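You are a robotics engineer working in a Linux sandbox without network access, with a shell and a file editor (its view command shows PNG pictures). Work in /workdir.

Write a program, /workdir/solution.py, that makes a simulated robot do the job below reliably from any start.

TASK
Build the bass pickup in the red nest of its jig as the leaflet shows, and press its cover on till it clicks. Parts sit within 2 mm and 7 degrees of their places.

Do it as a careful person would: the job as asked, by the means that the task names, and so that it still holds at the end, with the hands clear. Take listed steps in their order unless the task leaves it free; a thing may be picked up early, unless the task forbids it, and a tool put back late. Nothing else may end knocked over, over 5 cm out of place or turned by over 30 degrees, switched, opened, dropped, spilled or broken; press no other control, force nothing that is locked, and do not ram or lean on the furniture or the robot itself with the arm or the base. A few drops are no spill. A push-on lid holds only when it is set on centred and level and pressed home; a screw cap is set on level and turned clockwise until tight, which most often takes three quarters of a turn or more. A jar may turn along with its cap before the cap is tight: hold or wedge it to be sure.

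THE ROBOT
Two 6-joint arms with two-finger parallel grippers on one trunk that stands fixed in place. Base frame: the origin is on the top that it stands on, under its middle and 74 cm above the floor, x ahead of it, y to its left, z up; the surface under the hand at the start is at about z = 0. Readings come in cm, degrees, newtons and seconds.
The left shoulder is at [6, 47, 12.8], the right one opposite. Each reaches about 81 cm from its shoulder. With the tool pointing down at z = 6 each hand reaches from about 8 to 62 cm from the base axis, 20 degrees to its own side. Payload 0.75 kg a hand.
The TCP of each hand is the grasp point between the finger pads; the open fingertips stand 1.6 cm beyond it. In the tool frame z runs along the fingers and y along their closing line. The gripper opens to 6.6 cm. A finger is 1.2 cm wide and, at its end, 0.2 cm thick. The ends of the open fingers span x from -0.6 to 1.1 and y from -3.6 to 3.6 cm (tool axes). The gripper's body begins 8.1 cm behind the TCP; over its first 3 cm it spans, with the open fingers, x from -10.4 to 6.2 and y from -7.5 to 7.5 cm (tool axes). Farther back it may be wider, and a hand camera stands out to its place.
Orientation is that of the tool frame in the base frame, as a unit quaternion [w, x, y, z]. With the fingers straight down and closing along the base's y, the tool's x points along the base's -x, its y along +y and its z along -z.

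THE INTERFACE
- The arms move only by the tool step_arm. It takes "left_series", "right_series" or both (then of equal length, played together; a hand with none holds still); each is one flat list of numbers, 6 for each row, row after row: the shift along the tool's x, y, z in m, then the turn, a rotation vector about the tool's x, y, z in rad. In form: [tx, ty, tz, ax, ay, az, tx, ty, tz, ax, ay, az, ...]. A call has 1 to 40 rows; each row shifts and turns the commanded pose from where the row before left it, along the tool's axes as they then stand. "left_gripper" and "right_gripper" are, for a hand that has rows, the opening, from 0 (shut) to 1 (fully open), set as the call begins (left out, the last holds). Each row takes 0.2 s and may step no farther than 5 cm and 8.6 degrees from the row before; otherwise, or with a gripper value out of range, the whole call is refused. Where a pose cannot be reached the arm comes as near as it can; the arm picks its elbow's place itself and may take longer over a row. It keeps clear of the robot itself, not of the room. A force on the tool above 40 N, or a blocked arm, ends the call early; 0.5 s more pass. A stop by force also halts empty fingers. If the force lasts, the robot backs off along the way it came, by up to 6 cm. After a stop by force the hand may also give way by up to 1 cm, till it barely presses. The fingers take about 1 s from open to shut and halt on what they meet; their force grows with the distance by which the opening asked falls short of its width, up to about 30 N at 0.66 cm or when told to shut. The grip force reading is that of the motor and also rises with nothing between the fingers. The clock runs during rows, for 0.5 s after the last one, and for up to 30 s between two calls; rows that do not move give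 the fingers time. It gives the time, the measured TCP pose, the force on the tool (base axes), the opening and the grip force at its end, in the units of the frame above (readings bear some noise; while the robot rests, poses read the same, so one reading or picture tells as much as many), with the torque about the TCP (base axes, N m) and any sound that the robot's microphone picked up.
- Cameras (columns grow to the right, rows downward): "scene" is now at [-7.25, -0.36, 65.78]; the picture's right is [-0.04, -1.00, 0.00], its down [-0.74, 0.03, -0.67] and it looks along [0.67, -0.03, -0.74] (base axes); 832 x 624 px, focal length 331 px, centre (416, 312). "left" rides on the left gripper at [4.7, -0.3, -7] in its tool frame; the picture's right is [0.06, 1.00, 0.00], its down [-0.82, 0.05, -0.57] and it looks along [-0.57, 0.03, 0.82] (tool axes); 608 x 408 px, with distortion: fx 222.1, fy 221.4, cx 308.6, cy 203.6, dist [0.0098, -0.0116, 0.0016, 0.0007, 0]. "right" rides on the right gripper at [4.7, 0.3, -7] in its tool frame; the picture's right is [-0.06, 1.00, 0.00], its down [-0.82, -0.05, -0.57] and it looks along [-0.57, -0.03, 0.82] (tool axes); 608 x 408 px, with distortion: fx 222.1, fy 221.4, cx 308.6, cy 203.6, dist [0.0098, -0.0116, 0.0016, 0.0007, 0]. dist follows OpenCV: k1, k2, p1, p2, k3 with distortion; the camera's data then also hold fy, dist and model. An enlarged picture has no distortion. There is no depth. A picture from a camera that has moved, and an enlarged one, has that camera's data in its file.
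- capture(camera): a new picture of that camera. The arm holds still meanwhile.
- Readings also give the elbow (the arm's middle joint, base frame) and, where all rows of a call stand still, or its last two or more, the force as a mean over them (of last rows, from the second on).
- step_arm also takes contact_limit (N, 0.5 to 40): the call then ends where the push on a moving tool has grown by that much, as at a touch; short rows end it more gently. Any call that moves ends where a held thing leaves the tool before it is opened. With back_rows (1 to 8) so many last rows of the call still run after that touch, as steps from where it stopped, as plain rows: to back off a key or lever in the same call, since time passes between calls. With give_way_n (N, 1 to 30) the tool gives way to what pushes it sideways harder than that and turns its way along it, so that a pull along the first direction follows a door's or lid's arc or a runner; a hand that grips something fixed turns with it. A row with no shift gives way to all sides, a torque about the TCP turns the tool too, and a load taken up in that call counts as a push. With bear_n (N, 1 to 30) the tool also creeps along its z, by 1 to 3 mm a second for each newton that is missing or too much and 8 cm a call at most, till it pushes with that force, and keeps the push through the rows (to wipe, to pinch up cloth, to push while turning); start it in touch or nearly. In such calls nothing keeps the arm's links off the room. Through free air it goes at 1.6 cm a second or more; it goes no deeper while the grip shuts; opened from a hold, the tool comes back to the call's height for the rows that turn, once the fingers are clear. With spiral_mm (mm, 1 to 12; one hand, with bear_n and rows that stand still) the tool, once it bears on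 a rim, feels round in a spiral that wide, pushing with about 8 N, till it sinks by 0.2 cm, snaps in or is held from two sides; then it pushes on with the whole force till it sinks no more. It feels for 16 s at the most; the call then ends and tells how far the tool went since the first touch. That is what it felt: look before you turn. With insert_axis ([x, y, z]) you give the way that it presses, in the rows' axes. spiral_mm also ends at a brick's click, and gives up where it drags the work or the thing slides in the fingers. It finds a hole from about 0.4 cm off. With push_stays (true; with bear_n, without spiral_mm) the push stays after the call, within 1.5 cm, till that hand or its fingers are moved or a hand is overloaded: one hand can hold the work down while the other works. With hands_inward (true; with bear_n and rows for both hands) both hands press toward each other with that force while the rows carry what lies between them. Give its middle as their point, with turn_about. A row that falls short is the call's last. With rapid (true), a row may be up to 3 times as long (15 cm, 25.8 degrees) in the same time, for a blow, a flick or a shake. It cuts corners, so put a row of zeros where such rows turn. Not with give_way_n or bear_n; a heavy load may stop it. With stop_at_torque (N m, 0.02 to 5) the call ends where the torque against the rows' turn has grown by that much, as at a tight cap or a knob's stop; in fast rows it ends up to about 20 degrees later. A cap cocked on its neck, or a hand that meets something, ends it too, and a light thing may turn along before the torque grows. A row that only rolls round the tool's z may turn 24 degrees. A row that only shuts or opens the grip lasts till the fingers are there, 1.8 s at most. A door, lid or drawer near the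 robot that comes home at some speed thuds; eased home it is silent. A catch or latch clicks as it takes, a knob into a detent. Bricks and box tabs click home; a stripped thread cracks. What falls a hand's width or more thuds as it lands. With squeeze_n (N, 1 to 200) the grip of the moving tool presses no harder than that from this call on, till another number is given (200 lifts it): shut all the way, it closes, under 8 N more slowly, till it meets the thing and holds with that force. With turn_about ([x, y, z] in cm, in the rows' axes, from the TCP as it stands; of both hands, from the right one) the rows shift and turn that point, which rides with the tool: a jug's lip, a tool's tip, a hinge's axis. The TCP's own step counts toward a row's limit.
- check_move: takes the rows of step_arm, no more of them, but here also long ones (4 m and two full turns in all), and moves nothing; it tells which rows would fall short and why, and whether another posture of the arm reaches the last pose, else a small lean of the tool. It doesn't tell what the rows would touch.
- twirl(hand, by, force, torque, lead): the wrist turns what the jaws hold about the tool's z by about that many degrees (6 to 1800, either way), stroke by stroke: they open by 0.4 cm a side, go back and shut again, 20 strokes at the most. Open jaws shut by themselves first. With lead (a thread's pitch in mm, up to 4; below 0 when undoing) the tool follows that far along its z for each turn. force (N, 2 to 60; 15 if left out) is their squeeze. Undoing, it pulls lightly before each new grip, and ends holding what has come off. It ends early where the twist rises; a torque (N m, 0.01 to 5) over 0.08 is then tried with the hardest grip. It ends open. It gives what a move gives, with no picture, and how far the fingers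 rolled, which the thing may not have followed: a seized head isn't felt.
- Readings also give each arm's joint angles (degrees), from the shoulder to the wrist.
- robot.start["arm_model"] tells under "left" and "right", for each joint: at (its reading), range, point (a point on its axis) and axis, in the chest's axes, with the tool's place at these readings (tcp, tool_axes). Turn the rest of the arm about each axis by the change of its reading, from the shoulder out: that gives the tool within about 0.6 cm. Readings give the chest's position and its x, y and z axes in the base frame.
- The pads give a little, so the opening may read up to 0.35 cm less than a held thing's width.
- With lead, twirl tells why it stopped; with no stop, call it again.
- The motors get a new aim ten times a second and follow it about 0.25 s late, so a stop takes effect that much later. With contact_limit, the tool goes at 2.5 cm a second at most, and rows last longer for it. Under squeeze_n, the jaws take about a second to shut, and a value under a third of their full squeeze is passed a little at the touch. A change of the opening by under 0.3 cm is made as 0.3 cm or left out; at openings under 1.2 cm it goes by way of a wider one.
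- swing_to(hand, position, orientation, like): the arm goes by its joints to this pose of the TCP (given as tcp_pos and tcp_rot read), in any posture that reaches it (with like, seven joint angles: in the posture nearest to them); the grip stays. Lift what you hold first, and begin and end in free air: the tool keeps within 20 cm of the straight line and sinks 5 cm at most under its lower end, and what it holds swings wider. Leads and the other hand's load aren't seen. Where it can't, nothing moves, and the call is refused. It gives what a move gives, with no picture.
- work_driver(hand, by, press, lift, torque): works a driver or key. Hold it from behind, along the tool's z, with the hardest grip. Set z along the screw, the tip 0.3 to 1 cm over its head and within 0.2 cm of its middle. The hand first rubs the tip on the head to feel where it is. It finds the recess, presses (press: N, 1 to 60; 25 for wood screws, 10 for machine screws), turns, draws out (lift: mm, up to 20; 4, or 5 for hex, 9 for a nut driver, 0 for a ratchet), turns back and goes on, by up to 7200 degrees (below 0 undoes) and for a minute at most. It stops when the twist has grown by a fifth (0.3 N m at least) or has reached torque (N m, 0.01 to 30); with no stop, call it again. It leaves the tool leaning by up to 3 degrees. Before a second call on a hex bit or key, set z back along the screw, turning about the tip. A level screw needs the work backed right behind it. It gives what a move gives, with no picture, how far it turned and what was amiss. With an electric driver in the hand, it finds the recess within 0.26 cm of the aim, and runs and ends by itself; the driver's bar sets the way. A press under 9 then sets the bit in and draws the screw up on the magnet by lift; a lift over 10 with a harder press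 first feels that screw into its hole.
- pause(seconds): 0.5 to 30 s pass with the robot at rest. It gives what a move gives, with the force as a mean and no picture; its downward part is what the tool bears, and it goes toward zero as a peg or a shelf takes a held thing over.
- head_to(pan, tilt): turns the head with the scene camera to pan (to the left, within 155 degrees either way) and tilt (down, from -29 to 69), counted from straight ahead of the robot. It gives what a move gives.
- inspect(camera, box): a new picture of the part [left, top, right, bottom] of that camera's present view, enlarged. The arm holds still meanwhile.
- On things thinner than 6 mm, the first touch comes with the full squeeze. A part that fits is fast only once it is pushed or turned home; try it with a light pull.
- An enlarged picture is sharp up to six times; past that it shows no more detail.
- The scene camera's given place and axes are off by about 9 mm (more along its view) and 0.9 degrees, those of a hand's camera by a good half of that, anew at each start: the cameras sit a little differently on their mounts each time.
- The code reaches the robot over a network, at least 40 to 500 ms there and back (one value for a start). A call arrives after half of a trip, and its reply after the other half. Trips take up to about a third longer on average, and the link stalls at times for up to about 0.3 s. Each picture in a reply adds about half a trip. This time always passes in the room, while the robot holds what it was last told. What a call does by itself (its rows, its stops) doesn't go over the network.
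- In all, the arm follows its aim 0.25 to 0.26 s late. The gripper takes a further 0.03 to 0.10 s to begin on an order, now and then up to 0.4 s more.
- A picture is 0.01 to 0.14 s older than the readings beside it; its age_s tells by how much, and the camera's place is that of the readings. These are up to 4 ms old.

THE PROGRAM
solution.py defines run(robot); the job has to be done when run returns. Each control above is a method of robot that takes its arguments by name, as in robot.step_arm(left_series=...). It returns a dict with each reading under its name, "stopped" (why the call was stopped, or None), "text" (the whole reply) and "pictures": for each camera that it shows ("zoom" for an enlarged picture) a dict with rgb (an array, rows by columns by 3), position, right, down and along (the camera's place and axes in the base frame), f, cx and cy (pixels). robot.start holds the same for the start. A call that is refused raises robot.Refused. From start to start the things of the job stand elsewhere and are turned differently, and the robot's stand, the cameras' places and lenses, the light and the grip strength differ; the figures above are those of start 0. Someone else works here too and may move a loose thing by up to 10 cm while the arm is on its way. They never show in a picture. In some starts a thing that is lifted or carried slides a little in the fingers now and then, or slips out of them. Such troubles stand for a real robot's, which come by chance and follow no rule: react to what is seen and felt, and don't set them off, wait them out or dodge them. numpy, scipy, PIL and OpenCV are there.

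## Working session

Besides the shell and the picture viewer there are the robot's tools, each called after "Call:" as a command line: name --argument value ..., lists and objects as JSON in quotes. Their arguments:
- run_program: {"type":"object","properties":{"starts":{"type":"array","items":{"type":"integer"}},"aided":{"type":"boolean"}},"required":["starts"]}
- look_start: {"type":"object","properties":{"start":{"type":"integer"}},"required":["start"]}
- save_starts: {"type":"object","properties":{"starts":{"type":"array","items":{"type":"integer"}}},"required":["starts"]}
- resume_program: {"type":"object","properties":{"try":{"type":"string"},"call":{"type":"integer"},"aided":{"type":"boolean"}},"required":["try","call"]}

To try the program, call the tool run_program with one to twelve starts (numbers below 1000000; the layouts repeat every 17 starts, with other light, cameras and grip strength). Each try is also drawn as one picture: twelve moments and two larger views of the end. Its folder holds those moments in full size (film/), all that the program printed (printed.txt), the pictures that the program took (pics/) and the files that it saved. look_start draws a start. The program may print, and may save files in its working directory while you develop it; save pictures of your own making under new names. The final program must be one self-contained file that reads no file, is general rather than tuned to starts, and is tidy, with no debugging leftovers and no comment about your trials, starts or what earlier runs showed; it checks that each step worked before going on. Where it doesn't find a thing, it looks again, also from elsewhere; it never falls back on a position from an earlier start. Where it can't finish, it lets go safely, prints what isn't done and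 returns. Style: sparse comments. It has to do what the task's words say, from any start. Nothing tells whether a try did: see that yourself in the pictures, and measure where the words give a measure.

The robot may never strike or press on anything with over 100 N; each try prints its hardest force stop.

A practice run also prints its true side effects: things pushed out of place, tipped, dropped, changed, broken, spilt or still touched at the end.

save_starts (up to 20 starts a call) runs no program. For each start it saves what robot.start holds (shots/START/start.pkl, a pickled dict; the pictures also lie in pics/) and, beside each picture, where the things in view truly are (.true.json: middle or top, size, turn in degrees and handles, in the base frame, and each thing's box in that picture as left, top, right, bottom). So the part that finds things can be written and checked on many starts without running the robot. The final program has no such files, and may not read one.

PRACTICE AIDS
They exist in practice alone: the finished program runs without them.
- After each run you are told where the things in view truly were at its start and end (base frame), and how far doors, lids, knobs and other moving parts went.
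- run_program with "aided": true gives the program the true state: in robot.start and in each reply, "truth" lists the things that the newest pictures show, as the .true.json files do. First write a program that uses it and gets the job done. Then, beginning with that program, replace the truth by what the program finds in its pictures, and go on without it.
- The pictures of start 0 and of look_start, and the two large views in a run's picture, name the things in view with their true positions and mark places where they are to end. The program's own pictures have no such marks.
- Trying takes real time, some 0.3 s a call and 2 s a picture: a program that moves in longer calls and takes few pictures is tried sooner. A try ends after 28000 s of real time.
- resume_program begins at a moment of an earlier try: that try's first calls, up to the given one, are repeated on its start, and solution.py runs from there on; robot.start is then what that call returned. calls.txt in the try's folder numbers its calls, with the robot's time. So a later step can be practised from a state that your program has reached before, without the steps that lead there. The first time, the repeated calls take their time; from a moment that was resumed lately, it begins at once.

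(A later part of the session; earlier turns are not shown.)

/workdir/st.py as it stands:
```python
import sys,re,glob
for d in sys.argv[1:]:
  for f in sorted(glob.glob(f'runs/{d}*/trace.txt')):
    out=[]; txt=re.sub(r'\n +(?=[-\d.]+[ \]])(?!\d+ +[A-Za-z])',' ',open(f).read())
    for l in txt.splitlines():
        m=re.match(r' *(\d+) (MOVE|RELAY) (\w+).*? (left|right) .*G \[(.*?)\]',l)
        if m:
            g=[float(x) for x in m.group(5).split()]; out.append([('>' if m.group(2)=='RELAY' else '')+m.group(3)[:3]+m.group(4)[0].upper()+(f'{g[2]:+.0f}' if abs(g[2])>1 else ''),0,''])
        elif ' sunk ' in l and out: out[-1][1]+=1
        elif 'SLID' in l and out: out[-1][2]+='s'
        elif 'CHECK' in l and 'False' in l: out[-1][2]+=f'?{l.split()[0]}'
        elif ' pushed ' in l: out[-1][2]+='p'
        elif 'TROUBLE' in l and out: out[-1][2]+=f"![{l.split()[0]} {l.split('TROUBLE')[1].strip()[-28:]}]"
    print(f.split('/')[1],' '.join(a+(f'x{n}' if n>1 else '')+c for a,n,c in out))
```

Call:
run_program --starts '[212,224,227,228,233,237,221,222]' --aided true

```text
start 212: the program ran to its end; ended at 1190 s after 531 calls; force stops 0; side effects: none; picture: runs/027_start212/film.png
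truly, at the start (base frame, cm): pickup base plate middle [18.1, 19.8, 1.0], turned 172.0 degrees; bar magnet middle [19.1, 42.2, 0.5], turned 69.0 degrees; maple spacer middle [43.4, 30.0, 0.5], turned -73.0 degrees; wound coil middle [15.8, 2.8, 0.6], turned 75.0 degrees; maple spacer middle [39.4, 20.3, 0.5], turned -18.0 degrees; wound coil middle [33.7, 41.4, 0.6], turned -147.0 degrees; pole piece middle [34.0, 23.2, 1.1], turned -59.0 degrees; pole piece middle [37.5, -15.4, 1.1], turned 22.0 degrees; pole piece middle [33.0, -3.4, 1.1], turned -153.0 degrees; pole piece middle [56.5, -14.1, 1.1], turned -7.0 degrees; pole piece middle [19.1, 10.8, 1.1], turned 135.0 degrees; pole piece middle [44.5, -4.7, 1.1], turned 20.0 degrees; pole piece middle [26.2, 10.2, 1.1], turned -113.0 degrees; pole piece middle [40.4, 4.0, 1.1], turned -112.0 degrees; pickup cover middle [13.6, -10.0, 1.2], turned 135.0 degrees; end block middle [41.9, -26.0, 3.3], turned -10.0 degrees
truly, at the end (base frame, cm): pickup base plate middle [33.9, 13.0, 2.3], turned 90.0 degrees; bar magnet middle [33.9, 13.0, 2.1], turned -90.0 degrees; maple spacer middle [31.9, 13.0, 2.1], turned -90.0 degrees; wound coil middle [32.7, 13.0, 3.1], turned 90.0 degrees; maple spacer middle [35.9, 13.0, 2.1], turned -90.0 degrees; wound coil middle [35.1, 13.0, 3.1], turned 89.0 degrees; pole piece middle [35.0, 13.9, 3.0], turned -168.0 degrees; pole piece middle [32.7, 15.8, 3.0], turned -68.0 degrees; pole piece middle [32.7, 10.2, 3.0], turned 48.0 degrees; pole piece middle [35.1, 15.8, 3.0], turned 39.0 degrees; pole piece middle [32.7, 12.1, 3.0], turned -88.0 degrees; pole piece middle [35.0, 10.2, 3.0], turned 157.0 degrees; pole piece middle [35.0, 12.1, 3.0], turned -18.0 degrees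; pickup cover middle [33.9, 13.0, 2.8], turned -90.0 degrees; lower cross brace middle [34.9, -40.0, 0.8], turned 0.0 degrees; transverse bar middle [30.4, -35.7, 0.8], turned 0.0 degrees
The pickup is built, and its cover has clicked home.
calls 532 real 1333s cpu 42s

start 224: the program ran to its end; ended at 1067 s after 512 calls; force stops 0; side effects: none; picture: runs/027_start224/film.png
truly, at the start (base frame, cm): pickup base plate middle [9.7, 18.2, 1.0], turned -102.0 degrees; bar magnet middle [26.8, -0.5, 0.5], turned -95.0 degrees; maple spacer middle [21.5, 2.9, 0.5], turned -78.0 degrees; wound coil middle [14.9, 1.6, 0.6], turned 56.0 degrees; maple spacer middle [42.7, -0.9, 0.5], turned 52.0 degrees; wound coil middle [32.8, 23.9, 0.6], turned 55.0 degrees; pole piece middle [40.9, -8.8, 1.1], turned 117.0 degrees; pole piece middle [11.0, -5.5, 1.1], turned -82.0 degrees; pole piece middle [20.5, -7.1, 1.1], turned 138.0 degrees; pole piece middle [34.5, -16.3, 1.1], turned -126.0 degrees; pole piece middle [45.7, -8.9, 1.1], turned 147.0 degrees; pole piece middle [17.6, -24.2, 1.1], turned 8.0 degrees; pole piece middle [37.3, -15.5, 1.1], turned -34.0 degrees; pole piece middle [37.0, -25.0, 1.1], turned -157.0 degrees; pickup cover middle [46.6, -18.2, 1.2], turned -86.0 degrees; leaflet middle [62.1, 8.4, 13.3], turned -92.0 degrees
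truly, at the end (base frame, cm): pickup base plate middle [33.9, 3.1, 2.3], turned -90.0 degrees; bar magnet middle [34.0, 3.0, 2.1], turned -90.0 degrees; maple spacer middle [31.9, 3.1, 2.1], turned -90.0 degrees; wound coil middle [32.8, 3.1, 3.1], turned 90.0 degrees; maple spacer middle [35.9, 3.0, 2.1], turned 90.0 degrees; wound coil middle [35.2, 3.1, 3.1], turned 90.0 degrees; pole piece middle [32.8, 0.3, 3.0], turned -107.0 degrees; pole piece middle [35.1, 2.1, 3.0], turned 13.0 degrees; pole piece middle [32.7, 4.0, 3.0], turned -170.0 degrees; pole piece middle [32.8, 5.9, 3.0], turned 141.0 degrees; pole piece middle [32.8, 2.2, 3.0], turned 142.0 degrees; pole piece middle [35.1, 5.9, 3.0], turned 82.0 degrees; pole piece middle [35.1, 4.0, 3.0], turned 114.0 degrees; pickup cover middle [33.9, 3.1, 2.8], turned -90.0 degrees; transverse bar middle [30.4, -45.7, 0.8], turned 0.0 degrees; flat brace middle [27.9, -41.0, 1.1], turned 0.0 degrees
TROUBLE the magnet is not in its place
The pickup is built, and its cover has clicked home.
calls 513 real 1218s cpu 47s

start 227: the program ran to its end; ended at 1293 s after 555 calls; force stops 0; side effects: none; picture: runs/027_start227/film.png
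truly, at the start (base frame, cm): pickup base plate middle [15.8, 21.8, 1.0], turned 170.0 degrees; bar magnet middle [18.3, 10.3, 0.5], turned 96.0 degrees; maple spacer middle [41.8, 10.8, 0.5], turned -99.0 degrees; wound coil middle [11.2, -2.3, 0.6], turned 169.0 degrees; maple spacer middle [50.2, -26.8, 0.5], turned 46.0 degrees; wound coil middle [39.9, -5.2, 0.6], turned 71.0 degrees; pole piece middle [35.0, 13.8, 1.1], turned 179.0 degrees; pole piece middle [21.5, 9.7, 1.1], turned -19.0 degrees; pole piece middle [23.4, 6.9, 1.1], turned 33.0 degrees; pole piece middle [48.2, 0.7, 1.1], turned -98.0 degrees; pole piece middle [36.3, 16.7, 1.1], turned -98.0 degrees; pole piece middle [28.0, -32.6, 1.1], turned 35.0 degrees; pole piece middle [40.1, -14.9, 1.1], turned 112.0 degrees; pole piece middle [33.9, -11.2, 1.1], turned 106.0 degrees; pickup cover middle [14.7, -19.5, 1.2], turned -41.0 degrees; leaflet middle [61.1, 10.6, 13.3], turned -93.0 degrees
truly, at the end (base frame, cm): pickup base plate middle [33.9, 3.0, 2.3], turned 90.0 degrees; maple spacer middle [31.9, 3.1, 2.1], turned -90.0 degrees; wound coil middle [35.1, 3.0, 3.1], turned 90.0 degrees; wound coil middle [32.7, 3.1, 3.1], turned 90.0 degrees; pole piece middle [35.1, 2.0, 3.0], turned -113.0 degrees; pole piece middle [35.1, 0.2, 3.0], turned 157.0 degrees; pole piece middle [35.1, 4.0, 3.0], turned -42.0 degrees; pole piece middle [32.7, 5.9, 3.0], turned 166.0 degrees; pole piece middle [35.1, 5.9, 3.0], turned 166.0 degrees; pole piece middle [32.7, 4.0, 3.0], turned -20.0 degrees; pole piece middle [32.7, 2.1, 3.0], turned -150.0 degrees; pole piece middle [32.7, 0.2, 3.0], turned -33.0 degrees; pickup cover middle [33.9, 3.0, 2.8], turned 90.0 degrees; transverse bar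 middle [30.4, -45.7, 0.8], turned 0.0 degrees; flat brace middle [27.9, -41.0, 1.1], turned 0.0 degrees; lower cross brace middle [34.9, -50.0, 0.8], turned 0.0 degrees
TROUBLE the base plate is not where it was
The pickup is built, and its cover has clicked home.
calls 556 real 1487s cpu 47s

start 228: the program ran to its end; ended at 1424 s after 615 calls; force stops 0; side effects: none; picture: runs/027_start228/film.png
truly, at the start (base frame, cm): pickup base plate middle [16.7, 21.9, 1.0], turned -167.0 degrees; bar magnet middle [32.5, 30.6, 0.5], turned 152.0 degrees; maple spacer middle [22.9, 8.4, 0.5], turned 44.0 degrees; wound coil middle [42.8, 22.4, 0.6], turned -41.0 degrees; maple spacer middle [17.2, -11.1, 0.5], turned 134.0 degrees; wound coil middle [39.8, 33.0, 0.6], turned -78.0 degrees; pole piece middle [43.4, -20.0, 1.1], turned -22.0 degrees; pole piece middle [17.4, -2.8, 1.1], turned 72.0 degrees; pole piece middle [15.8, 9.0, 1.1], turned -19.0 degrees; pole piece middle [47.0, 11.3, 1.1], turned -51.0 degrees; pole piece middle [21.4, 15.5, 1.1], turned -37.0 degrees; pole piece middle [35.3, -19.4, 1.1], turned 136.0 degrees; pole piece middle [35.5, -3.7, 1.1], turned -103.0 degrees; pole piece middle [49.2, -13.1, 1.1], turned -28.0 degrees; pickup cover middle [44.2, -2.0, 1.2], turned -91.0 degrees; end block middle [41.9, -26.0, 3.3], turned -10.0 degrees
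truly, at the end (base frame, cm): pickup base plate middle [33.9, 13.0, 2.4], turned 90.0 degrees; bar magnet middle [34.0, 13.0, 2.2], turned 90.0 degrees; maple spacer middle [31.9, 12.9, 2.1], turned 90.0 degrees; wound coil middle [35.1, 13.0, 3.2], turned -90.0 degrees; wound coil middle [32.8, 12.9, 3.2], turned -90.0 degrees; pole piece middle [32.7, 12.0, 3.1], turned 90.0 degrees; pole piece middle [35.1, 12.0, 3.1], turned -14.0 degrees; pole piece middle [35.1, 13.9, 3.1], turned 9.0 degrees; pole piece middle [35.1, 15.8, 3.0], turned 39.0 degrees; pole piece middle [32.8, 13.9, 3.0], turned -114.0 degrees; pole piece middle [32.7, 10.1, 3.1], turned 125.0 degrees; pole piece middle [32.7, 15.8, 3.0], turned 64.0 degrees; pickup cover middle [33.9, 13.0, 2.9], turned 91.0 degrees; lower cross brace middle [34.9, -40.0, 0.8], turned 0.0 degrees; transverse bar middle [30.4, -35.7, 0.8], turned 0.0 degrees; flat brace middle [27.9, -31.0, 1.1], turned 0.0 degrees
TROUBLE the pole piece is not where it was
TROUBLE the pole piece is not where it was
TROUBLE the fingers do not get down beside the cover
The pickup is built, and its cover has clicked home.
calls 616 real 1597s cpu 105s

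start 233: the program ran to its end; ended at 1278 s after 617 calls; force stops 0; side effects: none; picture: runs/027_start233/film.png
truly, at the start (base frame, cm): pickup base plate middle [21.1, 3.6, 1.0], turned -65.0 degrees; bar magnet middle [11.8, 3.8, 0.5], turned 56.0 degrees; maple spacer middle [47.9, 5.1, 0.5], turned 109.0 degrees; wound coil middle [39.6, 26.7, 0.6], turned 4.0 degrees; maple spacer middle [16.7, -10.2, 0.5], turned -113.0 degrees; wound coil middle [45.2, 16.5, 0.6], turned -105.0 degrees; pole piece middle [29.4, 27.5, 1.1], turned 71.0 degrees; pole piece middle [35.5, -9.8, 1.1], turned 39.0 degrees; pole piece middle [26.9, -25.9, 1.1], turned 60.0 degrees; pole piece middle [46.3, -14.9, 1.1], turned -165.0 degrees; pole piece middle [51.9, -24.3, 1.1], turned 112.0 degrees; pole piece middle [48.8, -1.5, 1.1], turned -118.0 degrees; pole piece middle [41.8, 6.4, 1.1], turned -157.0 degrees; pole piece middle [16.7, -23.3, 1.1], turned -83.0 degrees; pickup cover middle [37.8, -17.7, 1.2], turned -70.0 degrees; leaflet middle [62.1, 5.8, 13.3], turned -89.0 degrees
truly, at the end (base frame, cm): maple spacer middle [35.9, 3.1, 2.1], turned 90.0 degrees; wound coil middle [35.1, 3.1, 3.1], turned -90.0 degrees; wound coil middle [32.7, 3.1, 3.1], turned 90.0 degrees; pole piece middle [35.1, 0.3, 3.0], turned 165.0 degrees; pole piece middle [35.1, 4.0, 3.0], turned 147.0 degrees; pole piece middle [35.0, 5.9, 3.0], turned -119.0 degrees; pole piece middle [32.7, 4.1, 3.0], turned -74.0 degrees; pole piece middle [32.7, 0.2, 3.0], turned 47.0 degrees; pole piece middle [32.7, 5.9, 3.0], turned -49.0 degrees; pole piece middle [35.1, 2.2, 3.0], turned 116.0 degrees; pickup cover middle [33.9, 3.1, 2.8], turned 90.0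 degrees; transverse bar middle [30.4, -45.7, 0.8], turned 0.0 degrees; flat brace middle [27.9, -41.0, 1.1], turned 0.0 degrees; lower cross brace middle [34.9, -50.0, 0.8], turned 0.0 degrees; long finger brace middle [24.4, -36.5, 0.6], turned 0.0 degrees; short finger brace middle [33.4, -36.5, 0.6], turned 0.0 degrees
TROUBLE the magnet is not in its place
TROUBLE the magnet has slid too far in the fingers
The pickup is built, and its cover has clicked home.
calls 618 real 1491s cpu 65s

start 237: the program ran to its end; ended at 1109 s after 572 calls; force stops 0; side effects: none; picture: runs/027_start237/film.png
truly, at the start (base frame, cm): pickup base plate middle [23.9, 20.3, 1.0], turned -159.0 degrees; bar magnet middle [28.1, 29.6, 0.5], turned 162.0 degrees; maple spacer middle [33.7, 24.7, 0.5], turned 81.0 degrees; wound coil middle [14.9, 7.2, 0.6], turned 59.0 degrees; maple spacer middle [34.2, -19.6, 0.5], turned -60.0 degrees; wound coil middle [47.2, 35.8, 0.6], turned -117.0 degrees; pole piece middle [43.6, 10.3, 1.1], turned -156.0 degrees; pole piece middle [34.6, -6.4, 1.1], turned 30.0 degrees; pole piece middle [41.6, 19.8, 1.1], turned -166.0 degrees; pole piece middle [26.0, 2.4, 1.1], turned 167.0 degrees; pole piece middle [48.5, 23.5, 1.1], turned 40.0 degrees; pole piece middle [42.9, -15.1, 1.1], turned -85.0 degrees; pole piece middle [34.9, 5.8, 1.9], turned -24.0 degrees; pole piece middle [21.3, 8.9, 1.1], turned 93.0 degrees; pickup cover middle [45.9, 1.2, 1.2], turned -98.0 degrees; end block middle [41.9, -26.0, 3.3], turned -10.0 degrees
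truly, at the end (base frame, cm): pickup base plate middle [33.9, 13.0, 2.3], turned 90.0 degrees; bar magnet middle [33.9, 13.0, 2.1], turned 90.0 degrees; maple spacer middle [31.9, 13.1, 2.1], turned 90.0 degrees; wound coil middle [35.1, 13.0, 3.1], turned 90.0 degrees; maple spacer middle [35.9, 13.0, 2.1], turned 90.0 degrees; wound coil middle [32.7, 13.0, 3.1], turned 90.0 degrees; pole piece middle [35.1, 13.9, 3.0], turned 117.0 degrees; pole piece middle [32.7, 13.9, 3.0], turned 142.0 degrees; pole piece middle [35.1, 10.2, 3.0], turned 154.0 degrees; pole piece middle [32.7, 10.1, 3.0], turned -151.0 degrees; pole piece middle [32.7, 12.0, 3.0], turned 139.0 degrees; pole piece middle [32.8, 15.8, 3.0], turned -163.0 degrees; pole piece middle [35.1, 15.8, 3.0], turned 18.0 degrees; pole piece middle [35.1, 12.1, 3.0], turned 7.0 degrees; pickup cover middle [33.9, 13.0, 2.8], turned 90.0 degrees; lower cross brace middle [34.9, -40.0, 0.8], turned 0.0 degrees
The pickup is built, and its cover has clicked home.
calls 573 real 1267s cpu 40s

start 221: the program ran to its end; ended at 1108 s after 555 calls; force stops 0; side effects: none; picture: runs/027_start221/film.png
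truly, at the start (base frame, cm): pickup base plate middle [20.1, 5.5, 1.0], turned -66.0 degrees; bar magnet middle [35.1, -3.9, 0.5], turned -31.0 degrees; maple spacer middle [45.7, 18.6, 0.5], turned 144.0 degrees; wound coil middle [18.3, 22.3, 0.6], turned -168.0 degrees; maple spacer middle [16.4, -20.3, 0.5], turned 75.0 degrees; wound coil middle [34.4, 35.3, 0.6], turned -112.0 degrees; pole piece middle [47.1, 5.1, 1.1], turned -54.0 degrees; pole piece middle [20.9, -21.3, 1.1], turned 67.0 degrees; pole piece middle [38.4, -10.5, 1.1], turned -39.0 degrees; pole piece middle [29.1, -15.8, 1.1], turned -160.0 degrees; pole piece middle [35.7, 25.6, 1.1], turned -94.0 degrees; pole piece middle [62.0, -4.6, 1.1], turned 9.0 degrees; pole piece middle [44.7, 12.5, 1.1], turned -43.0 degrees; pole piece middle [19.8, 14.4, 1.1], turned 159.0 degrees; pickup cover middle [45.4, -4.9, 1.2], turned -103.0 degrees; long finger brace middle [24.4, -26.5, 0.6], turned 0.0 degrees
truly, at the end (base frame, cm): pickup base plate middle [33.9, 13.0, 2.3], turned -90.0 degrees; bar magnet middle [33.9, 13.1, 2.1], turned 90.0 degrees; maple spacer middle [31.9, 13.1, 2.1], turned 90.0 degrees; wound coil middle [35.1, 13.0, 3.1], turned 90.0 degrees; wound coil middle [32.7, 13.0, 3.1], turned -90.0 degrees; pole piece middle [32.7, 10.2, 3.0], turned -65.0 degrees; pole piece middle [32.7, 12.1, 3.0], turned -114.0 degrees; pole piece middle [32.7, 14.0, 3.0], turned 153.0 degrees; pole piece middle [35.1, 14.0, 3.0], turned 169.0 degrees; pole piece middle [35.1, 10.2, 3.0], turned -77.0 degrees; pole piece middle [35.1, 12.1, 3.0], turned 90.0 degrees; pickup cover middle [33.9, 13.0, 2.8], turned -90.0 degrees; lower cross brace middle [34.9, -40.0, 0.8], turned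 0.0 degrees; transverse bar middle [30.4, -35.7, 0.8], turned 0.0 degrees; flat brace middle [27.9, -31.0, 1.1], turned 0.0 degrees; long finger brace middle [24.4, -26.5, 0.6], turned 0.0 degrees
TROUBLE the spacer is not in its place
TROUBLE the coil is not where it was
The pickup is built, and its cover has clicked home.
calls 556 real 1269s cpu 58s

start 222: the program ran to its end; ended at 1029 s after 500 calls; force stops 0; side effects: none; picture: runs/027_start222/film.png
truly, at the start (base frame, cm): pickup base plate middle [39.4, 7.3, 1.8], turned 140.0 degrees; bar magnet middle [37.4, 12.6, 0.5], turned 142.0 degrees; maple spacer middle [36.6, -26.0, 0.5], turned -18.0 degrees; wound coil middle [8.4, 0.7, 0.6], turned -80.0 degrees; maple spacer middle [14.4, -9.5, 0.5], turned -34.0 degrees; wound coil middle [34.0, 25.8, 0.6], turned 65.0 degrees; pole piece middle [22.4, 4.2, 1.1], turned -27.0 degrees; pole piece middle [23.5, -10.5, 1.1], turned 57.0 degrees; pole piece middle [16.2, -15.6, 1.1], turned -89.0 degrees; pole piece middle [15.2, -0.4, 1.1], turned 10.0 degrees; pole piece middle [45.3, -3.4, 1.1], turned 73.0 degrees; pole piece middle [29.6, -34.5, 1.1], turned 98.0 degrees; pole piece middle [48.0, -21.6, 1.1], turned -85.0 degrees; pole piece middle [30.2, -13.0, 1.1], turned -99.0 degrees; pickup cover middle [45.7, -14.2, 1.2], turned -90.0 degrees; end block middle [41.9, -41.0, 3.3], turned -10.0 degrees
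truly, at the end (base frame, cm): pickup base plate middle [33.9, -2.0, 2.4], turned 90.0 degrees; bar magnet middle [34.0, -2.0, 2.2], turned -89.0 degrees; maple spacer middle [32.0, -1.9, 2.1], turned 90.0 degrees; wound coil middle [32.8, -2.0, 3.2], turned -90.0 degrees; wound coil middle [35.2, -2.0, 3.2], turned -90.0 degrees; pole piece middle [35.1, 0.9, 3.1], turned 41.0 degrees; pole piece middle [35.2, -2.9, 3.0], turned 11.0 degrees; pole piece middle [32.8, -4.9, 3.0], turned 2.0 degrees; pole piece middle [32.8, -1.1, 3.1], turned 93.0 degrees; pole piece middle [35.2, -4.9, 3.0], turned -154.0 degrees; pole piece middle [35.1, -1.1, 3.1], turned 54.0 degrees; pole piece middle [32.8, 0.9, 3.1], turned 109.0 degrees; pickup cover middle [33.9, -2.0, 2.9], turned -91.0 degrees; flat brace middle [27.9, -46.0, 1.1], turned 0.0 degrees; transverse bar middle [30.4, -50.7, 0.8], turned 0.0 degrees; long finger brace middle [24.4, -41.5, 0.6], turned 0.0 degrees
The pickup is built, and its cover has clicked home.
calls 501 real 1207s cpu 41s
```

```bash
cd /workdir && python3 st.py 027 | cut -c1-200; for s in 224 233 221; do echo == $s; grep -n -B22 -A14 "is not in its place" runs/027_start$s/trace.txt | grep -v "  sink\|  trim\|travel" | cut -c1-210; done
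```

```text
027_start212 basL >magL-35s magL spaL spaL coiLx2 coiLx2 polL polL polLx2 polL polL polL-25 polR+35 polL-35 covLpp
027_start221 basL magL-8 spaL spaL-35s?162![162 e spacer is not in its place]?165 spaL coiL coiL![228 the coil is not where it was] coiL polL polL polLs polL-8 polR-25 polL-25 polL-35 >polR+45 polL co
027_start222 basL+8 magL-8 spaR spaR coiL-8 coiR-25x3 polR polR polR-8s polL-8 polR polR polR-8 polR-8 covRp
027_start224 basLx2 magL?102![102 e magnet is not in its place]?105 magL spaL spaR+16 coiL coiL polL-8 polL polR-16 polR-25 polR-8x2 polR-8 polR-16 polR-16 covR-8p
027_start227 basL![50 se plate is not where it was] basL magLx2 spaL spaR-8x2 coiL coiR-8 polL-8 polL polL polLx2 polR polR-8x2 polR-16 polL-25 covR-8p
027_start228 >polR+55![89 le piece is not where it was] >polR+55 >polL-45![102 le piece is not where it was] basL magL spaL spaL-8x2 coiL coiL polL polL polL polL-8 polL-8 polR-35x3 polR+35 >polR polL
027_start233 basL magLx2?109![109 e magnet is not in its place]?112 magLs![142  slid too far in the fingers]?155 magL spaL spaLs coiL coiL polL polL polR-16 polR-16 polR-16 polR-16 polR-25 polR polR-8
027_start237 >polL basL magL spaL >spaR spaL coiL coiL polL polL polL polL polLx2 polL polL-16 >polR polL covL-16pp
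== 224
74-  85  at grasp [-0.19  0.06 -0.29  0.75 -0.1   0.09]
75-  86  gripped 1.12 22.00 [-0.61 -0.28 -0.08  0.65  0.04  0.08]
77-  89   in hand 0.87 90 [ 0.93 -0.11 -0.04  0.02 -0.3   0.23] | 0.95 89 [ 2.15  2.27 -1.73]  TRUE bar magnet [-0.62, -0.1, 0.08] tilt 1
78-  89  sight jig 0.95 194 1.54 [-0.06 -0.11  0.6  -0.14  0.17  0.08]
79-  89   measure base plate 0.70 278 0.44 [-0.   -0.51  0.07 -0.   -0.01  0.04]
80-  91   in hand 0.70 91 [ 0.2  -0.14  0.06 -0.01 -0.26  0.25] | 0.89 90 [ 2.12  2.31 -1.58]  TRUE pickup base plate [-0.65, -0.16, -0.1] tilt 0
81-  91  sight jig 0.94 200 0.82 [-0.22  0.12  0.23 -0.11  0.2   0.06]
82-  91   measure base plate 0.69 273 0.65 [-0.01 -0.46  0.07 -0.01 -0.03  0.04]
87-  98  sunk magnet -0.03 0.00 [ 0.5  -0.43 -0.32  0.14 -0.19  0.02]
89- 102  sight jig 0.82 458 0.59 [-0.09 -0.11 -0.42  0.01 -0.04 -0.02]
90- 102   measure base plate 0.77 550 1.60 [ 0.31 -0.42  0.09 -0.04 -0.01 -0.17]
91- 102   measure magnet 0.77 173 25.03 [ 0.5  -1.33  0.07 -0.01 -0.07 -1.87]
92- 102   measure magnet 0.90 165 1.94 [ 1.26  0.33  1.88  0.5  -2.3  -0.02]
93- 102 CHECK magnet False 0.77 0.10 0.90 0.33 TRUE bar magnet [-0.68, -0.01, 0.26] tilt 3
94: 102 TROUBLE the magnet is not in its place
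96- 105  sight jig 0.87 507 0.95 [ 0.18  0.34  0.31  0.11 -0.06 -0.04]
97- 105   measure magnet 0.83 177 20.68 [ 1.03 -1.15  0.04 -0.01 -0.04 -1.46]
98- 105   measure magnet 0.89 177 1.72 [ 1.48 -0.1   1.45  0.37 -1.84 -0.26]
99- 105 CHECK magnet False 0.83 0.11 0.89 0.25 TRUE bar magnet [-0.71, -0.04, 0.19] tilt 3
100- 113 found rack 1 of 1 [ 28.4 -16.4   0.    0.9]
101- 113 found cover 1 of 1 [ 47.4 -17.9   0.    0.8]
102- 113 found coil 2 of 2 [33.4 24.1 -0.1  0.9] [15.6  1.5  0.1  0.9]
103- 113 found rest 1 of 1 [25.9 19.6 -0.1  0.7]
104- 113 found spacer 2 of 2 [43.4 -0.7 -0.   0.9] [22.2  2.9  0.   0.8]
105- 113 found pole piece 8 of 8 [ 37.9 -24.9   0.    0.8] [ 38.1 -15.4   0.    0.8] [41.7 -8.6  0.   0.7] [21.2 -7.1  0.   0.7] [ 18.4 -24.2   0.    0.7] [ 35.2 -16.2   0.    0.7] [11.7 -5.5 -0.   0.6] [46.4 -
106- 113 MOVE magnet left 0.07 [34.6  3.4  1.8] [34.6  3.2] G [0.  0.4 0.  0. ] 2.19
108- 115  sight magnet 0.93 129 0.81 [ 0.28 -0.49 -0.24  0.37 -1.49  0.54]
== 233
73-  93   in hand 0.81 90 [ 0.53 -0.03 -0.09 -0.01 -0.08  0.4 ] | 0.95 89 [ 2.26  2.92 -2.7 ]  TRUE bar magnet [0.73, 0.02, 0.29] tilt 1
74-  93  sight jig 0.92 222 0.72 [-0.22 -0.12 -0.06 -0.24  0.06 -0.05]
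75-  93   measure base plate 0.78 280 1.13 [ 0.36  0.3   0.11 -0.    0.   -0.07]
81-  99  sunk magnet 0.13 0.00 [-0.2   0.4   1.28  0.6   0.15 -0.08]
82- 101   in hand 0.81 90 [ 0.73 -0.08 -0.29 -0.01  0.    0.38] | 0.86 91 [1.79 1.2  0.44]  TRUE bar magnet [0.81, -0.03, 0.34] tilt 2
83- 101  sight jig 0.91 218 1.12 [-0.37 -0.18 -0.08 -0.25  0.08 -0.03]
84- 101   measure base plate 0.80 266 1.26 [ 0.35  0.35  0.11 -0.01 -0.   -0.12]
88- 105  sunk magnet 0.01 0.00 [ 0.27  0.9   0.09 -0.16  0.27 -0.02]
90- 109  sight jig 0.81 444 0.57 [-0.03 -0.07  0.25 -0.15  0.2  -0.02]
91- 109   measure base plate 0.79 553 0.93 [ 0.41  0.27  0.08 -0.04 -0.   -0.03]
92- 109   measure magnet 0.77 178 35.84 [ 0.38 -1.48  0.06  0.   -0.09 -2.4 ]
93- 109   measure magnet 0.91 172 3.25 [ 2.18 -0.14  1.63  0.46 -2.02 -0.91]
94- 109 CHECK magnet False 0.77 0.05 0.91 0.28 TRUE bar magnet [0.81, 0.09, 0.22] tilt 3
95: 109 TROUBLE the magnet is not in its place
97- 112  sight jig 0.86 505 0.74 [ 0.19  0.14 -0.05 -0.15  0.22  0.04]
98- 112   measure magnet 0.78 184 25.36 [ 0.23 -1.29  0.04  0.01 -0.07 -2.02]
99- 112   measure magnet 0.89 180 3.26 [ 2.23 -0.2   1.6   0.58 -1.64 -1.05]
100- 112 CHECK magnet False 0.78 0.05 0.89 0.26 TRUE bar magnet [0.8, 0.08, 0.25] tilt 3
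101- 120 found rack 1 of 1 [ 26.7 -16.3   0.1   0.9]
102- 120 found cover 1 of 1 [ 36.8 -17.6   0.    0.8]
103- 120 found coil 2 of 2 [39.2 26.9 -0.1  0.9] [44.6 16.6 -0.1  0.9]
104- 120 found rest 1 of 1 [24.7 19.7 -0.   0.7]
105- 120 found spacer 2 of 2 [ 15.8 -10.    0.    0.9] [47.2  5.2 -0.1  0.8]
106- 120 found pole piece 8 of 8 [ 50.8 -24.2   0.    0.7] [28.8 27.7  0.   0.7] [ 15.7 -23.    0.    0.7] [41.1  6.5  0.   0.7] [ 45.3 -14.8   0.    0.7] [48.  -1.5  0.   0.7] [34.5 -9.7 -0.   0.7] [ 25.9 -25.
107- 120 MOVE magnet left 0.08 [33.1  3.4  1.8] [33.1  3.2] G [0.  0.4 0.  0. ] 2.19
109- 122  sight magnet 0.96 94 0.96 [ 0.25 -0.38 -0.9   0.35 -1.37  0.57]
== 221
127- 145  at grasp [ 0.05  0.72  0.55 -0.04  0.49 -0.26]
128- 146  gripped 0.40 16.40 [ 0.6   0.79  0.54  0.03  0.47 -0.03]
130- 149   in hand 0.70 57 [ 0.75 -0.37 -2.77 -0.72 -0.32  0.51] | 0.92 60 [-0.79 -5.17  1.61] SLID TRUE maple spacer [0.23, 0.49, 0.16] tilt 0
131- 149  sight jig 0.92 258 0.11 [ 0.08 -0.01  0.12  0.06 -0.04  0.03]
132- 149   measure base plate 0.72 199 0.61 [-0.46  0.38  0.05  0.01  0.01  0.24]
133- 151   in hand 0.93 56 [-0.12 -0.04 -0.22 -0.11  0.37  0.09] | 0.95 58 [-1.49 -2.35  2.31]  TRUE maple spacer [0.25, 0.51, 0.25] tilt 1
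134- 151  sight jig 0.89 270 0.16 [-0.   -0.01  0.2   0.06  0.03  0.03]
135- 151   measure base plate 0.67 214 0.17 [-0.5   0.5   0.01 -0.03  0.    0.27]
139- 158  sunk spacer 0.01 0.00 [ 0.39  0.41  0.09  0.77  0.59 -0.24]
141- 162  sight jig 0.75 442 0.53 [ 0.1  -0.13 -0.17 -0.01 -0.21 -0.04]
142- 162   measure base plate 0.72 359 2.61 [-0.39  0.07  0.1  -0.07 -0.01  0.13]
143- 162   measure spacer 0.69 150 41.39 [-0.28 -1.62  0.07 -0.   -0.09 -2.55]
144- 162   measure spacer 0.83 149 4.03 [ 2.5  -0.19  1.76 -0.61 -2.05 -0.96]
145- 162 CHECK spacer False 0.69 0.23 0.83 0.29 TRUE maple spacer [0.22, 0.54, 0.22] tilt 3
146: 162 TROUBLE the spacer is not in its place
148- 165  sight jig 0.78 501 0.60 [ 0.27 -0.04 -0.22 -0.03 -0.17 -0.01]
149- 165   measure spacer 0.72 157 30.23 [-0.01 -1.39  0.05  0.01 -0.07 -2.21]
150- 165   measure spacer 0.86 149 3.89 [ 2.44  0.05  1.74  1.05 -2.02 -0.85]
151- 165 CHECK spacer False 0.72 0.31 0.86 0.28 TRUE maple spacer [0.2, 0.53, 0.23] tilt 3
152- 173 found rack 1 of 1 [27.3 -6.7  0.   0.9]
153- 173 found cover 1 of 1 [45.2 -5.2 -0.1  0.8]
154- 173 found coil 2 of 2 [18.2 22.2 -0.   0.9] [34.5 35.1 -0.1  0.9]
155- 173 found rest 1 of 1 [25.3 29.3 -0.1  0.6]
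156- 173 found pole piece 8 of 8 [61.6 -5.1  0.   0.7] [ 20.5 -21.6  -0.    0.7] [46.8  4.8  0.   0.7] [44.4 12.2  0.   0.7] [ 38.1 -10.8   0.    0.7] [19.6 14.2 -0.   0.7] [35.6 25.3  0.   0.6] [ 28.7 -16.   -
157- 173 MOVE spacer left 0.20 [35.7 12.9  1.8] [35.7 12.7] G [0.  0.4 0.  0. ] 1.50
159- 175  sight spacer 0.96 121 0.44 [ 0.29 -0.01 -0.33  0.19 -0.93  0.79]
160- 175  sight spacer 0.96 121 0.08 [ 0.3  -0.06 -0.46  0.04 -0.93  0.79]
```

```bash
cd /workdir && grep -n -B26 -A30 "do not get down" runs/027_start228/trace.txt | grep -v "travel" | cut -c1-210; echo; grep -n -B8 -A6 "is not where it was" runs/027_start228/trace.txt | cut -c1-220
```

```text
700- 534   trim 1 [-0.03  0.36  0.16 -0.21 -0.03  0.05]
701- 535   sink 0.35 0.46 [ 0.13 -0.07]
702- 536   sink 0.35 0.18 [-0.58  0.16]
703- 537   sink 0.35 0.20 [ 0.32 -0.68]
704- 538   sink 0.35 0.26 [-0.02  0.21]
705- 539   sink 0.26 0.05 [-0.34 -0.16]
706- 540   sink 0.27 0.05 [ 0.12 -0.48]
707- 540  sunk pole piece 0.16 0.63 [ 0.12 -0.48  7.91  0.84  0.47 -0.05]
709- 544  sight jig 0.63 326 0.37 [ 0.15  0.06 -0.05  0.05 -0.2   0.01]
710- 544   measure base plate 0.75 209 1.18 [-0.43 -0.38  0.03  0.02 -0.01 -0.07]
711- 544   measure coil 0.84 259 0.49 [-0.49 -0.23  0.01 -0.02  0.01 -0.17]
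712- 544   measure pole piece 0.84 121 0.19 [-0.13  0.13 -0.   -0.01 -0.01  0.  ]
713- 544   measure pole piece 0.85 121 0.04 [ 0.01 -0.06 -0.03 -0.47 -0.38  0.01]
714- 544 CHECK pole piece True 0.84 0.18 0.85 0.00 TRUE pole piece [0.24, -0.24, 0.0] tilt 0
715- 544 MOVE cover left 1.65 [43.9 -1.8  0. ] [33.6 13.1] G [  0.    1.1 -15.9   0. ] 6.30
717- 546  sight cover 0.93 346 0.85 [-0.06 -0.02  0.57 -0.14  0.23 -0.03]
718- 546  sight cover 0.93 346 0.03 [-0.14 -0.03  0.59 -0.17  0.46 -0.03]
719- 548  sight cover 0.93 346 9.36 [ 0.14 -0.33  1.91 -0.09  0.22  0.04]
720- 549   trim 1 [ 0.22  0.72 -1.    0.02  0.32  0.2 ]
721- 550   sink 0.70 0.91 [-0.29  0.9 ]
722- 551   sink 0.70 0.46 [-0.23  0.04]
723- 552   sink 0.54 0.78 [-0.04  0.58]
724- 562   trim 9 [-0.1   1.07 -2.5   1.01 -1.45  0.4 ]
725- 562  at grasp [ 0.1  -1.07  2.5  -1.01  1.45 -0.4 ]
726: 562 TROUBLE the fingers do not get down beside the cover
727- 570 found rack 1 of 1 [27.4 -6.4  0.   0.9]
728- 570 found cover 1 of 1 [43.9 -1.8  0.   0.8]
729- 570 found rest 1 of 1 [25.  29.6 -0.1  0.6]
730- 570 MOVE cover left 1.82 [43.9 -1.8  0. ] [33.6 13.1] G [ -1.    1.1 -15.9   0. ] 6.30
732- 572  sight cover 0.94 346 0.42 [-0.2  -0.19  0.23 -0.07  0.22  0.02]
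733- 572  sight cover 0.94 346 0.02 [-0.29 -0.2   0.23 -0.1   0.47  0.02]
734- 574  sight cover 0.94 346 2.30 [ 0.07  0.2   0.9  -0.03  0.21  0.02]
735- 576   trim 2 [ 0.02 -0.86 -0.18 -0.13  0.14 -0.15]
736- 577   sink 0.70 0.30 [ 0.75 -1.27]
737- 578   sink 0.70 0.56 [ 0.89 -1.21]
738- 579   sink 0.70 0.32 [ 1.05 -0.59]
739- 580   sink 0.65 0.62 [ 0.23 -0.79]
740- 580   trim 0 [-0.23  0.79 -0.34 -0.11 -0.4   0.02]
741- 580  at grasp [ 0.23 -0.79  0.34  0.11  0.4  -0.02]
742- 581  gripped 5.26 12.20 [ 0.66 -0.8   0.64  0.1   0.31  0.04]
744- 584   in hand 0.80 313 [-0.23  0.05 -0.38  0.2   0.1  -0.16] | 0.80 313 [-0.38 -0.79 -0.03]  TRUE pickup cover [0.3, -0.12, 0.01] tilt 1
745- 584  sight jig 0.96 51 0.40 [-0.06 -0.27 -0.03  0.05  0.01 -0.05]
746- 584   measure base plate 0.00 0 0.00 [-0.43 -0.38 -0.   -0.    0.   -0.07]
747- 586   in hand 0.82 312 [-0.22  0.04 -0.39  0.15  0.1  -0.14] | 0.82 313 [-0.37 -0.8  -0.04]  TRUE pickup cover [0.3, -0.14, -0.04] tilt 0
748- 586  sight jig 0.97 59 1.28 [-0.33  0.07 -0.51  0.05  0.01 -0.06]
749- 586   measure base plate 0.00 0 0.00 [-0.43 -0.38 -0.   -0.    0.   -0.07]
750- 591   trim 4 [ 0.25  0.16  0.22 -0.51 -0.44 -0.01]
751- 592   sink 0.35 0.19 [ 0.19 -0.05]
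752- 593   sink 0.35 0.26 [ 0.16 -0.91]
753- 594   sink 0.35 0.21 [ 0.41 -0.8 ]
754- 595   sink 0.35 0.41 [ 0.23 -0.45]
755- 596   sink 0.35 0.22 [ 0.62 -0.76]
756- 597   sink 0.35 0.21 [ 0.42 -1.05]

136-  87  sight pole piece 0.24 107 4.41 [-9.95 -3.27  0.6   0.01  0.13 -0.  ]
137-  87  sight pole piece 0.26 108 5.64 [ -5.72  -4.12  -0.1    0.03  -0.45 -22.69]
138-  87  sight pole piece 0.55 149 26.53 [-5.21  2.05 -0.06  4.64 -0.   31.36]
139-  87  sight pole piece 0.56 150 17.13 [ 0.    0.55 -0.07  4.47  0.01  1.56]
140-  87  sight pole piece 0.55 149 23.24 [  2.03   1.81  -0.07   4.52   0.06 -28.14]
141-  87  sight pole piece 0.23 147 18.70 [ -3.71 -18.72  -0.05  -0.07  -0.39  26.05]
142-  87  sight pole piece 0.28 138 8.94 [ -2.5  -14.98  -0.    -0.02   0.46   1.01]
143-  89  sight pole piece 0.36 153 0.41 [ 0.25 -0.08  0.17  0.24 -0.03 -0.03]
144:  89 TROUBLE the pole piece is not where it was
145-  97 found rack 1 of 1 [27.3 -6.4  0.   0.9]
146-  97 found base plate 1 of 1 [16.2 22.   0.   0.9]
147-  97 found cover 1 of 1 [43.9 -1.8 -0.   0.9]
148-  97 found coil 2 of 2 [42.4 22.6 -0.1  0.9] [39.3 33.1 -0.1  0.9]
149-  97 found rest 1 of 1 [24.9 29.6 -0.1  0.6]
150-  97 found magnet 1 of 1 [32.  30.8 -0.   0.9]
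--
167- 102  sight pole piece 0.19 118 15.96 [-16.05   5.88  -8.07   5.72  -0.1    3.56]
168- 102  sight pole piece 0.16 184 5.54 [ -2.58 -11.73   0.38   0.1    0.16  -0.42]
169- 102  sight pole piece 0.21 127 3.06 [  4.22  -2.35   0.18   0.02  -0.44 -17.17]
170- 102  sight pole piece 0.18 179 8.71 [-15.31   0.66  -0.13  -0.53   0.61   1.72]
171- 102  sight pole piece 0.15 188 3.89 [-7.78 -0.64  0.06  0.15  0.07 15.68]
172- 102  sight pole piece 0.15 190 6.53 [-12.38  -0.79   0.12   0.37   0.15 -11.92]
173- 102  sight pole piece 0.15 180 3.90 [ -7.53  -1.08   0.61   0.65   0.54 -10.88]
174- 102  sight pole piece 0.21 122 15.74 [-9.51 16.28 -0.76  0.04  0.55 16.92]
175: 102 TROUBLE the pole piece is not where it was
176- 110 found rack 1 of 1 [27.3 -6.4  0.   0.9]
177- 110 found base plate 1 of 1 [16.2 22.   0.   0.9]
178- 110 found cover 1 of 1 [43.9 -1.8 -0.   0.9]
179- 110 found coil 2 of 2 [42.4 22.6 -0.1  0.9] [39.3 33.1 -0.1  0.9]
180- 110 found rest 1 of 1 [24.9 29.6 -0.1  0.6]
181- 110 found magnet 1 of 1 [32.  30.8 -0.   0.9]
```

```bash
cd /workdir && sed -n 122,190p runs/027_start233/trace.txt | grep -v "travel" | cut -c1-210; grep -n -A25 "RELAY" runs/027_start212/trace.txt | cut -c1-200 | head -50
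```

```text
 142   in hand 0.79 87 [ 0.62 -0.03  1.66 -0.11 -3.02  0.53] | 0.96 88 [ 0.84  2.09 -3.11] SLID TRUE bar magnet [0.8, -0.15, 0.02] tilt 3
 142  sight jig 0.89 192 1.22 [ 0.18 -0.21 -0.32 -0.27  0.16 -0.03]
 142   measure base plate 0.82 267 3.61 [ 0.36 -0.49  0.09 -0.01 -0.01  0.01]
 142 TROUBLE the magnet has slid too far in the fingers
 145   in hand 0.96 90 [ 0.09  0.01  0.   -0.03  0.04 -0.04] | 0.96 90 [0.28 0.38 0.11]  TRUE bar magnet [0.75, -0.27, -0.14] tilt 1
 147   sink 0.35 0.37 [-0.69  0.66]
 148   sink 0.35 0.34 [ 0.25 -0.2 ]
 149   sink 0.35 0.03 [ 1.   -1.82]
 150   sink 0.35 0.05 [ 1.51 -1.46]
 150  set down 0.10
 155  sight jig 0.87 506 0.37 [ 0.11  0.1  -0.01 -0.11  0.18  0.02]
 155   measure magnet 0.10 144 1.56 [ 0.44  0.33 -0.01 -0.   -0.   -0.12]
 155   measure magnet 0.91 138 5.87 [-0.05  1.19 -2.39 -6.2   0.13 -0.09]
 155 CHECK magnet False 0.10 0.87 0.91 -0.17 TRUE pickup base plate [0.74, -0.15, 0.34] tilt 0
 163 found rack 1 of 1 [ 26.7 -16.2   0.    0.9]
 163 found cover 1 of 1 [ 36.8 -17.6   0.    0.8]
 163 found coil 2 of 2 [39.2 26.9 -0.1  0.9] [44.6 16.6 -0.   0.9]
 163 found rest 1 of 1 [24.7 19.7 -0.   0.7]
 163 found magnet 1 of 1 [18.2  8.9  0.1  0.9]
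 163 found spacer 2 of 2 [15.8 -9.9  0.   0.9] [47.2  5.2 -0.1  0.8]
 163 found pole piece 8 of 8 [ 50.8 -24.2   0.    0.8] [28.8 27.8  0.   0.7] [ 15.7 -23.    0.    0.7] [41.1  6.5  0.   0.7] [ 45.4 -14.8   0.    0.7] [48.  -1.4  0.   0.7] [34.5 -9.6 -0.   0.7] [ 25.8 -25.7  -
 163 MOVE magnet left 0.03 [18.2  8.9  0. ] [33.1  3.2] G [0.  0.4 0.  0. ] 2.19
 165  sight magnet 0.86 151 2.66 [ 0.38 -0.3  -0.21 -0.42 -0.69  0.08]
 165  sight magnet 0.88 151 0.15 [ 1.13 -0.66 -1.25  0.07 -0.21  0.14]
 167  sight magnet 0.86 150 2.52 [ 0.3  -0.64 -0.69 -0.1  -0.13 -0.04]
 167   trim 0 [ 0.68  0.17  0.08  0.01 -0.02 -0.04]
 168   sink 0.70 0.62 [1.17 1.23]
 169   sink 0.41 0.18 [ 0.77 -0.2 ]
 170   sink 0.24 0.01 [0.46 0.16]
 171   sink 0.29 0.10 [0.07 0.28]
 172   sink 0.13 0.09 [-0.01 -0.11]
 172   trim 0 [ 0.01  0.11 -0.34  0.47 -0.33  0.12]
 172  at grasp [-0.01 -0.11  0.34 -0.47  0.33 -0.12]
 173  gripped 1.09 20.40 [ 0.03  0.3   0.35 -0.42  0.29 -0.04]
 176   in hand 0.87 88 [ 0.35 -0.3   0.01  0.02  0.02 -0.07] | 0.91 89 [ 2.28  4.4  -4.59]  TRUE bar magnet [0.78, -0.16, 0.23] tilt 1
 176  sight jig 0.95 193 0.85 [-0.25 -0.09  0.02 -0.21  0.19  0.04]
 176   measure base plate 0.81 282 0.53 [ 0.36 -0.56  0.07 -0.01 -0.01  0.09]
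 178   in hand 0.83 88 [ 0.34 -0.32  0.02  0.    0.02 -0.1 ] | 0.86 87 [1.   0.73 0.66]  TRUE pickup base plate [0.71, -0.18, -0.18] tilt 0
 178  sight jig 0.96 199 1.37 [-0.39 -0.   -0.11 -0.17  0.24 -0.07]
 178   measure base plate 0.77 278 0.69 [ 0.36 -0.5   0.08 -0.01  0.    0.  ]
 182   trim 4 [ 0.17 -0.15 -0.25 -0.32 -0.16  0.1 ]
 183   sink 0.35 0.13 [ 0.29 -0.7 ]
 184   sink 0.35 0.08 [ 0.11 -0.35]
 185   sink 0.35 0.10 [0.2  0.22]
 186   sink 0.22 0.04 [ 0.29 -0.12]
 187   sink 0.24 0.09 [-0.17  0.64]
 188   sink 0.09 -0.01 [ 0.45 -0.94]
 189   sink 0.16 0.19 [-0.47 -0.35]
 189  sunk magnet -0.09 0.00 [-0.47 -0.35 -0.85  0.36 -0.13 -0.17]
 193  sight jig 0.81 458 1.12 [-0.27 -0.4   0.1  -0.14  0.13 -0.  ]
 193   measure base plate 0.75 593 1.28 [ 0.48 -0.13  0.06 -0.03 -0.    0.  ]
 193   measure magnet 0.92 143 1.97 [ 0.4   0.44  0.03  0.03 -0.01  0.03]
 193   measure magnet 0.96 143 0.52 [ 0.38  0.89  0.44  0.7  -0.25  0.23]
 193 CHECK magnet True 0.92 0.02 0.96 0.07 TRUE bar magnet [0.82, -0.12, 0.03] tilt 0
 193 MOVE spacer left 0.48 [15.8 -9.9  0. ] [31.1  3.3] G [-1.   0.4  0.   0. ] 1.50
 195  sight spacer 0.94 121 0.79 [ 0.01  0.28 -0.08  0.22  0.51 -0.01]
 195  sight spacer 0.97 123 0.37 [-0.45 -0.51  1.77  0.74  1.65 -0.01]
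 197  sight spacer 0.85 119 14.94 [-1.05 -0.34 -0.85  0.7   1.44  0.03]
 198   trim 1 [ 0.07  0.09 -0.21  0.88  0.33 -0.02]
 199   sink 0.70 0.77 [-0.06 -0.21]
 200   sink 0.23 0.24 [-0.02  1.04]
 200   trim 0 [ 0.02 -1.04  0.04  0.39  0.29 -0.01]
 200  at grasp [-0.02  1.04 -0.04 -0.39 -0.29  0.01]
54:  71 RELAY magnet left 8.86 [19.  42.2  0. ] [15. 24.] G [ -1.9   0.7 -34.8   0. ] 4.38
55-  71  travel 1.46 3 9.50
56-  73  sight magnet 0.93 141 5.93 [-0.18 -0.15 -0.82  0.41  1.42 -0.14]
57-  73  sight magnet 0.93 143 0.41 [-0.33 -0.24 -1.38 -0.65  2.14 -0.1 ]
58-  75  sight magnet 0.91 140 1.32 [-0.17  0.25 -0.15 -0.13 -0.47 -0.09]
59-  76   trim 1 [-0.11 -0.55 -0.88 -0.27 -0.25  0.2 ]
60-  77   sink 0.70 0.78 [ 0.81 -0.41]
61-  78   sink 0.37 0.41 [-1.62 -0.87]
62-  80   trim 2 [ 0.31  0.3  -0.61 -0.04  0.33 -0.03]
63-  80  at grasp [-0.31 -0.3   0.61  0.04 -0.33  0.03]
64-  81  gripped 1.15 22.40 [ 0.37 -2.03  0.81 -0.09 -0.37  0.6 ]
65-  82  travel 6.95 5 9.50
66-  85   in hand 0.28 109 [-8.96  0.61 -7.63  1.15 21.87  0.79] | 0.72 124 [-9.34 -8.65 22.82] SLID TRUE bar magnet [0.31, 0.38, -0.33] tilt 28
67-  87   sink 0.35 0.39 [-0.18 -0.31]
68-  88   sink 0.35 0.33 [-0.54 -1.28]
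69-  89   sink 0.35 0.28 [-0.04 -0.18]
70-  90   sink 0.25 0.28 [-0.03 -0.53]
71-  90  set down -0.43
72-  92 MOVE magnet left 0.03 [14.9 23.9  0. ] [33.8 13.1] G [0.  0.4 0.  0. ] 2.19
73-  92  travel 0.63 3 6.30
74-  94  sight magnet 0.90 141 6.21 [ 3.66  4.9  -1.14 -0.3   0.29 -0.44]
75-  94  sight magnet 0.91 141 1.35 [ 3.63  4.84 -1.62 -1.35  0.99 -0.48]
76-  96  sight magnet 0.80 151 6.08 [ 0.25  0.98  1.14  0.45 -0.45  0.05]
77-  99   trim 3 [ 0.43  0.18 -1.36  0.76  0.1  -0.03]
78- 100   sink 0.70 0.76 [-0.17  0.62]
79- 101   sink 0.37 0.45 [-0.04  0.63]
```

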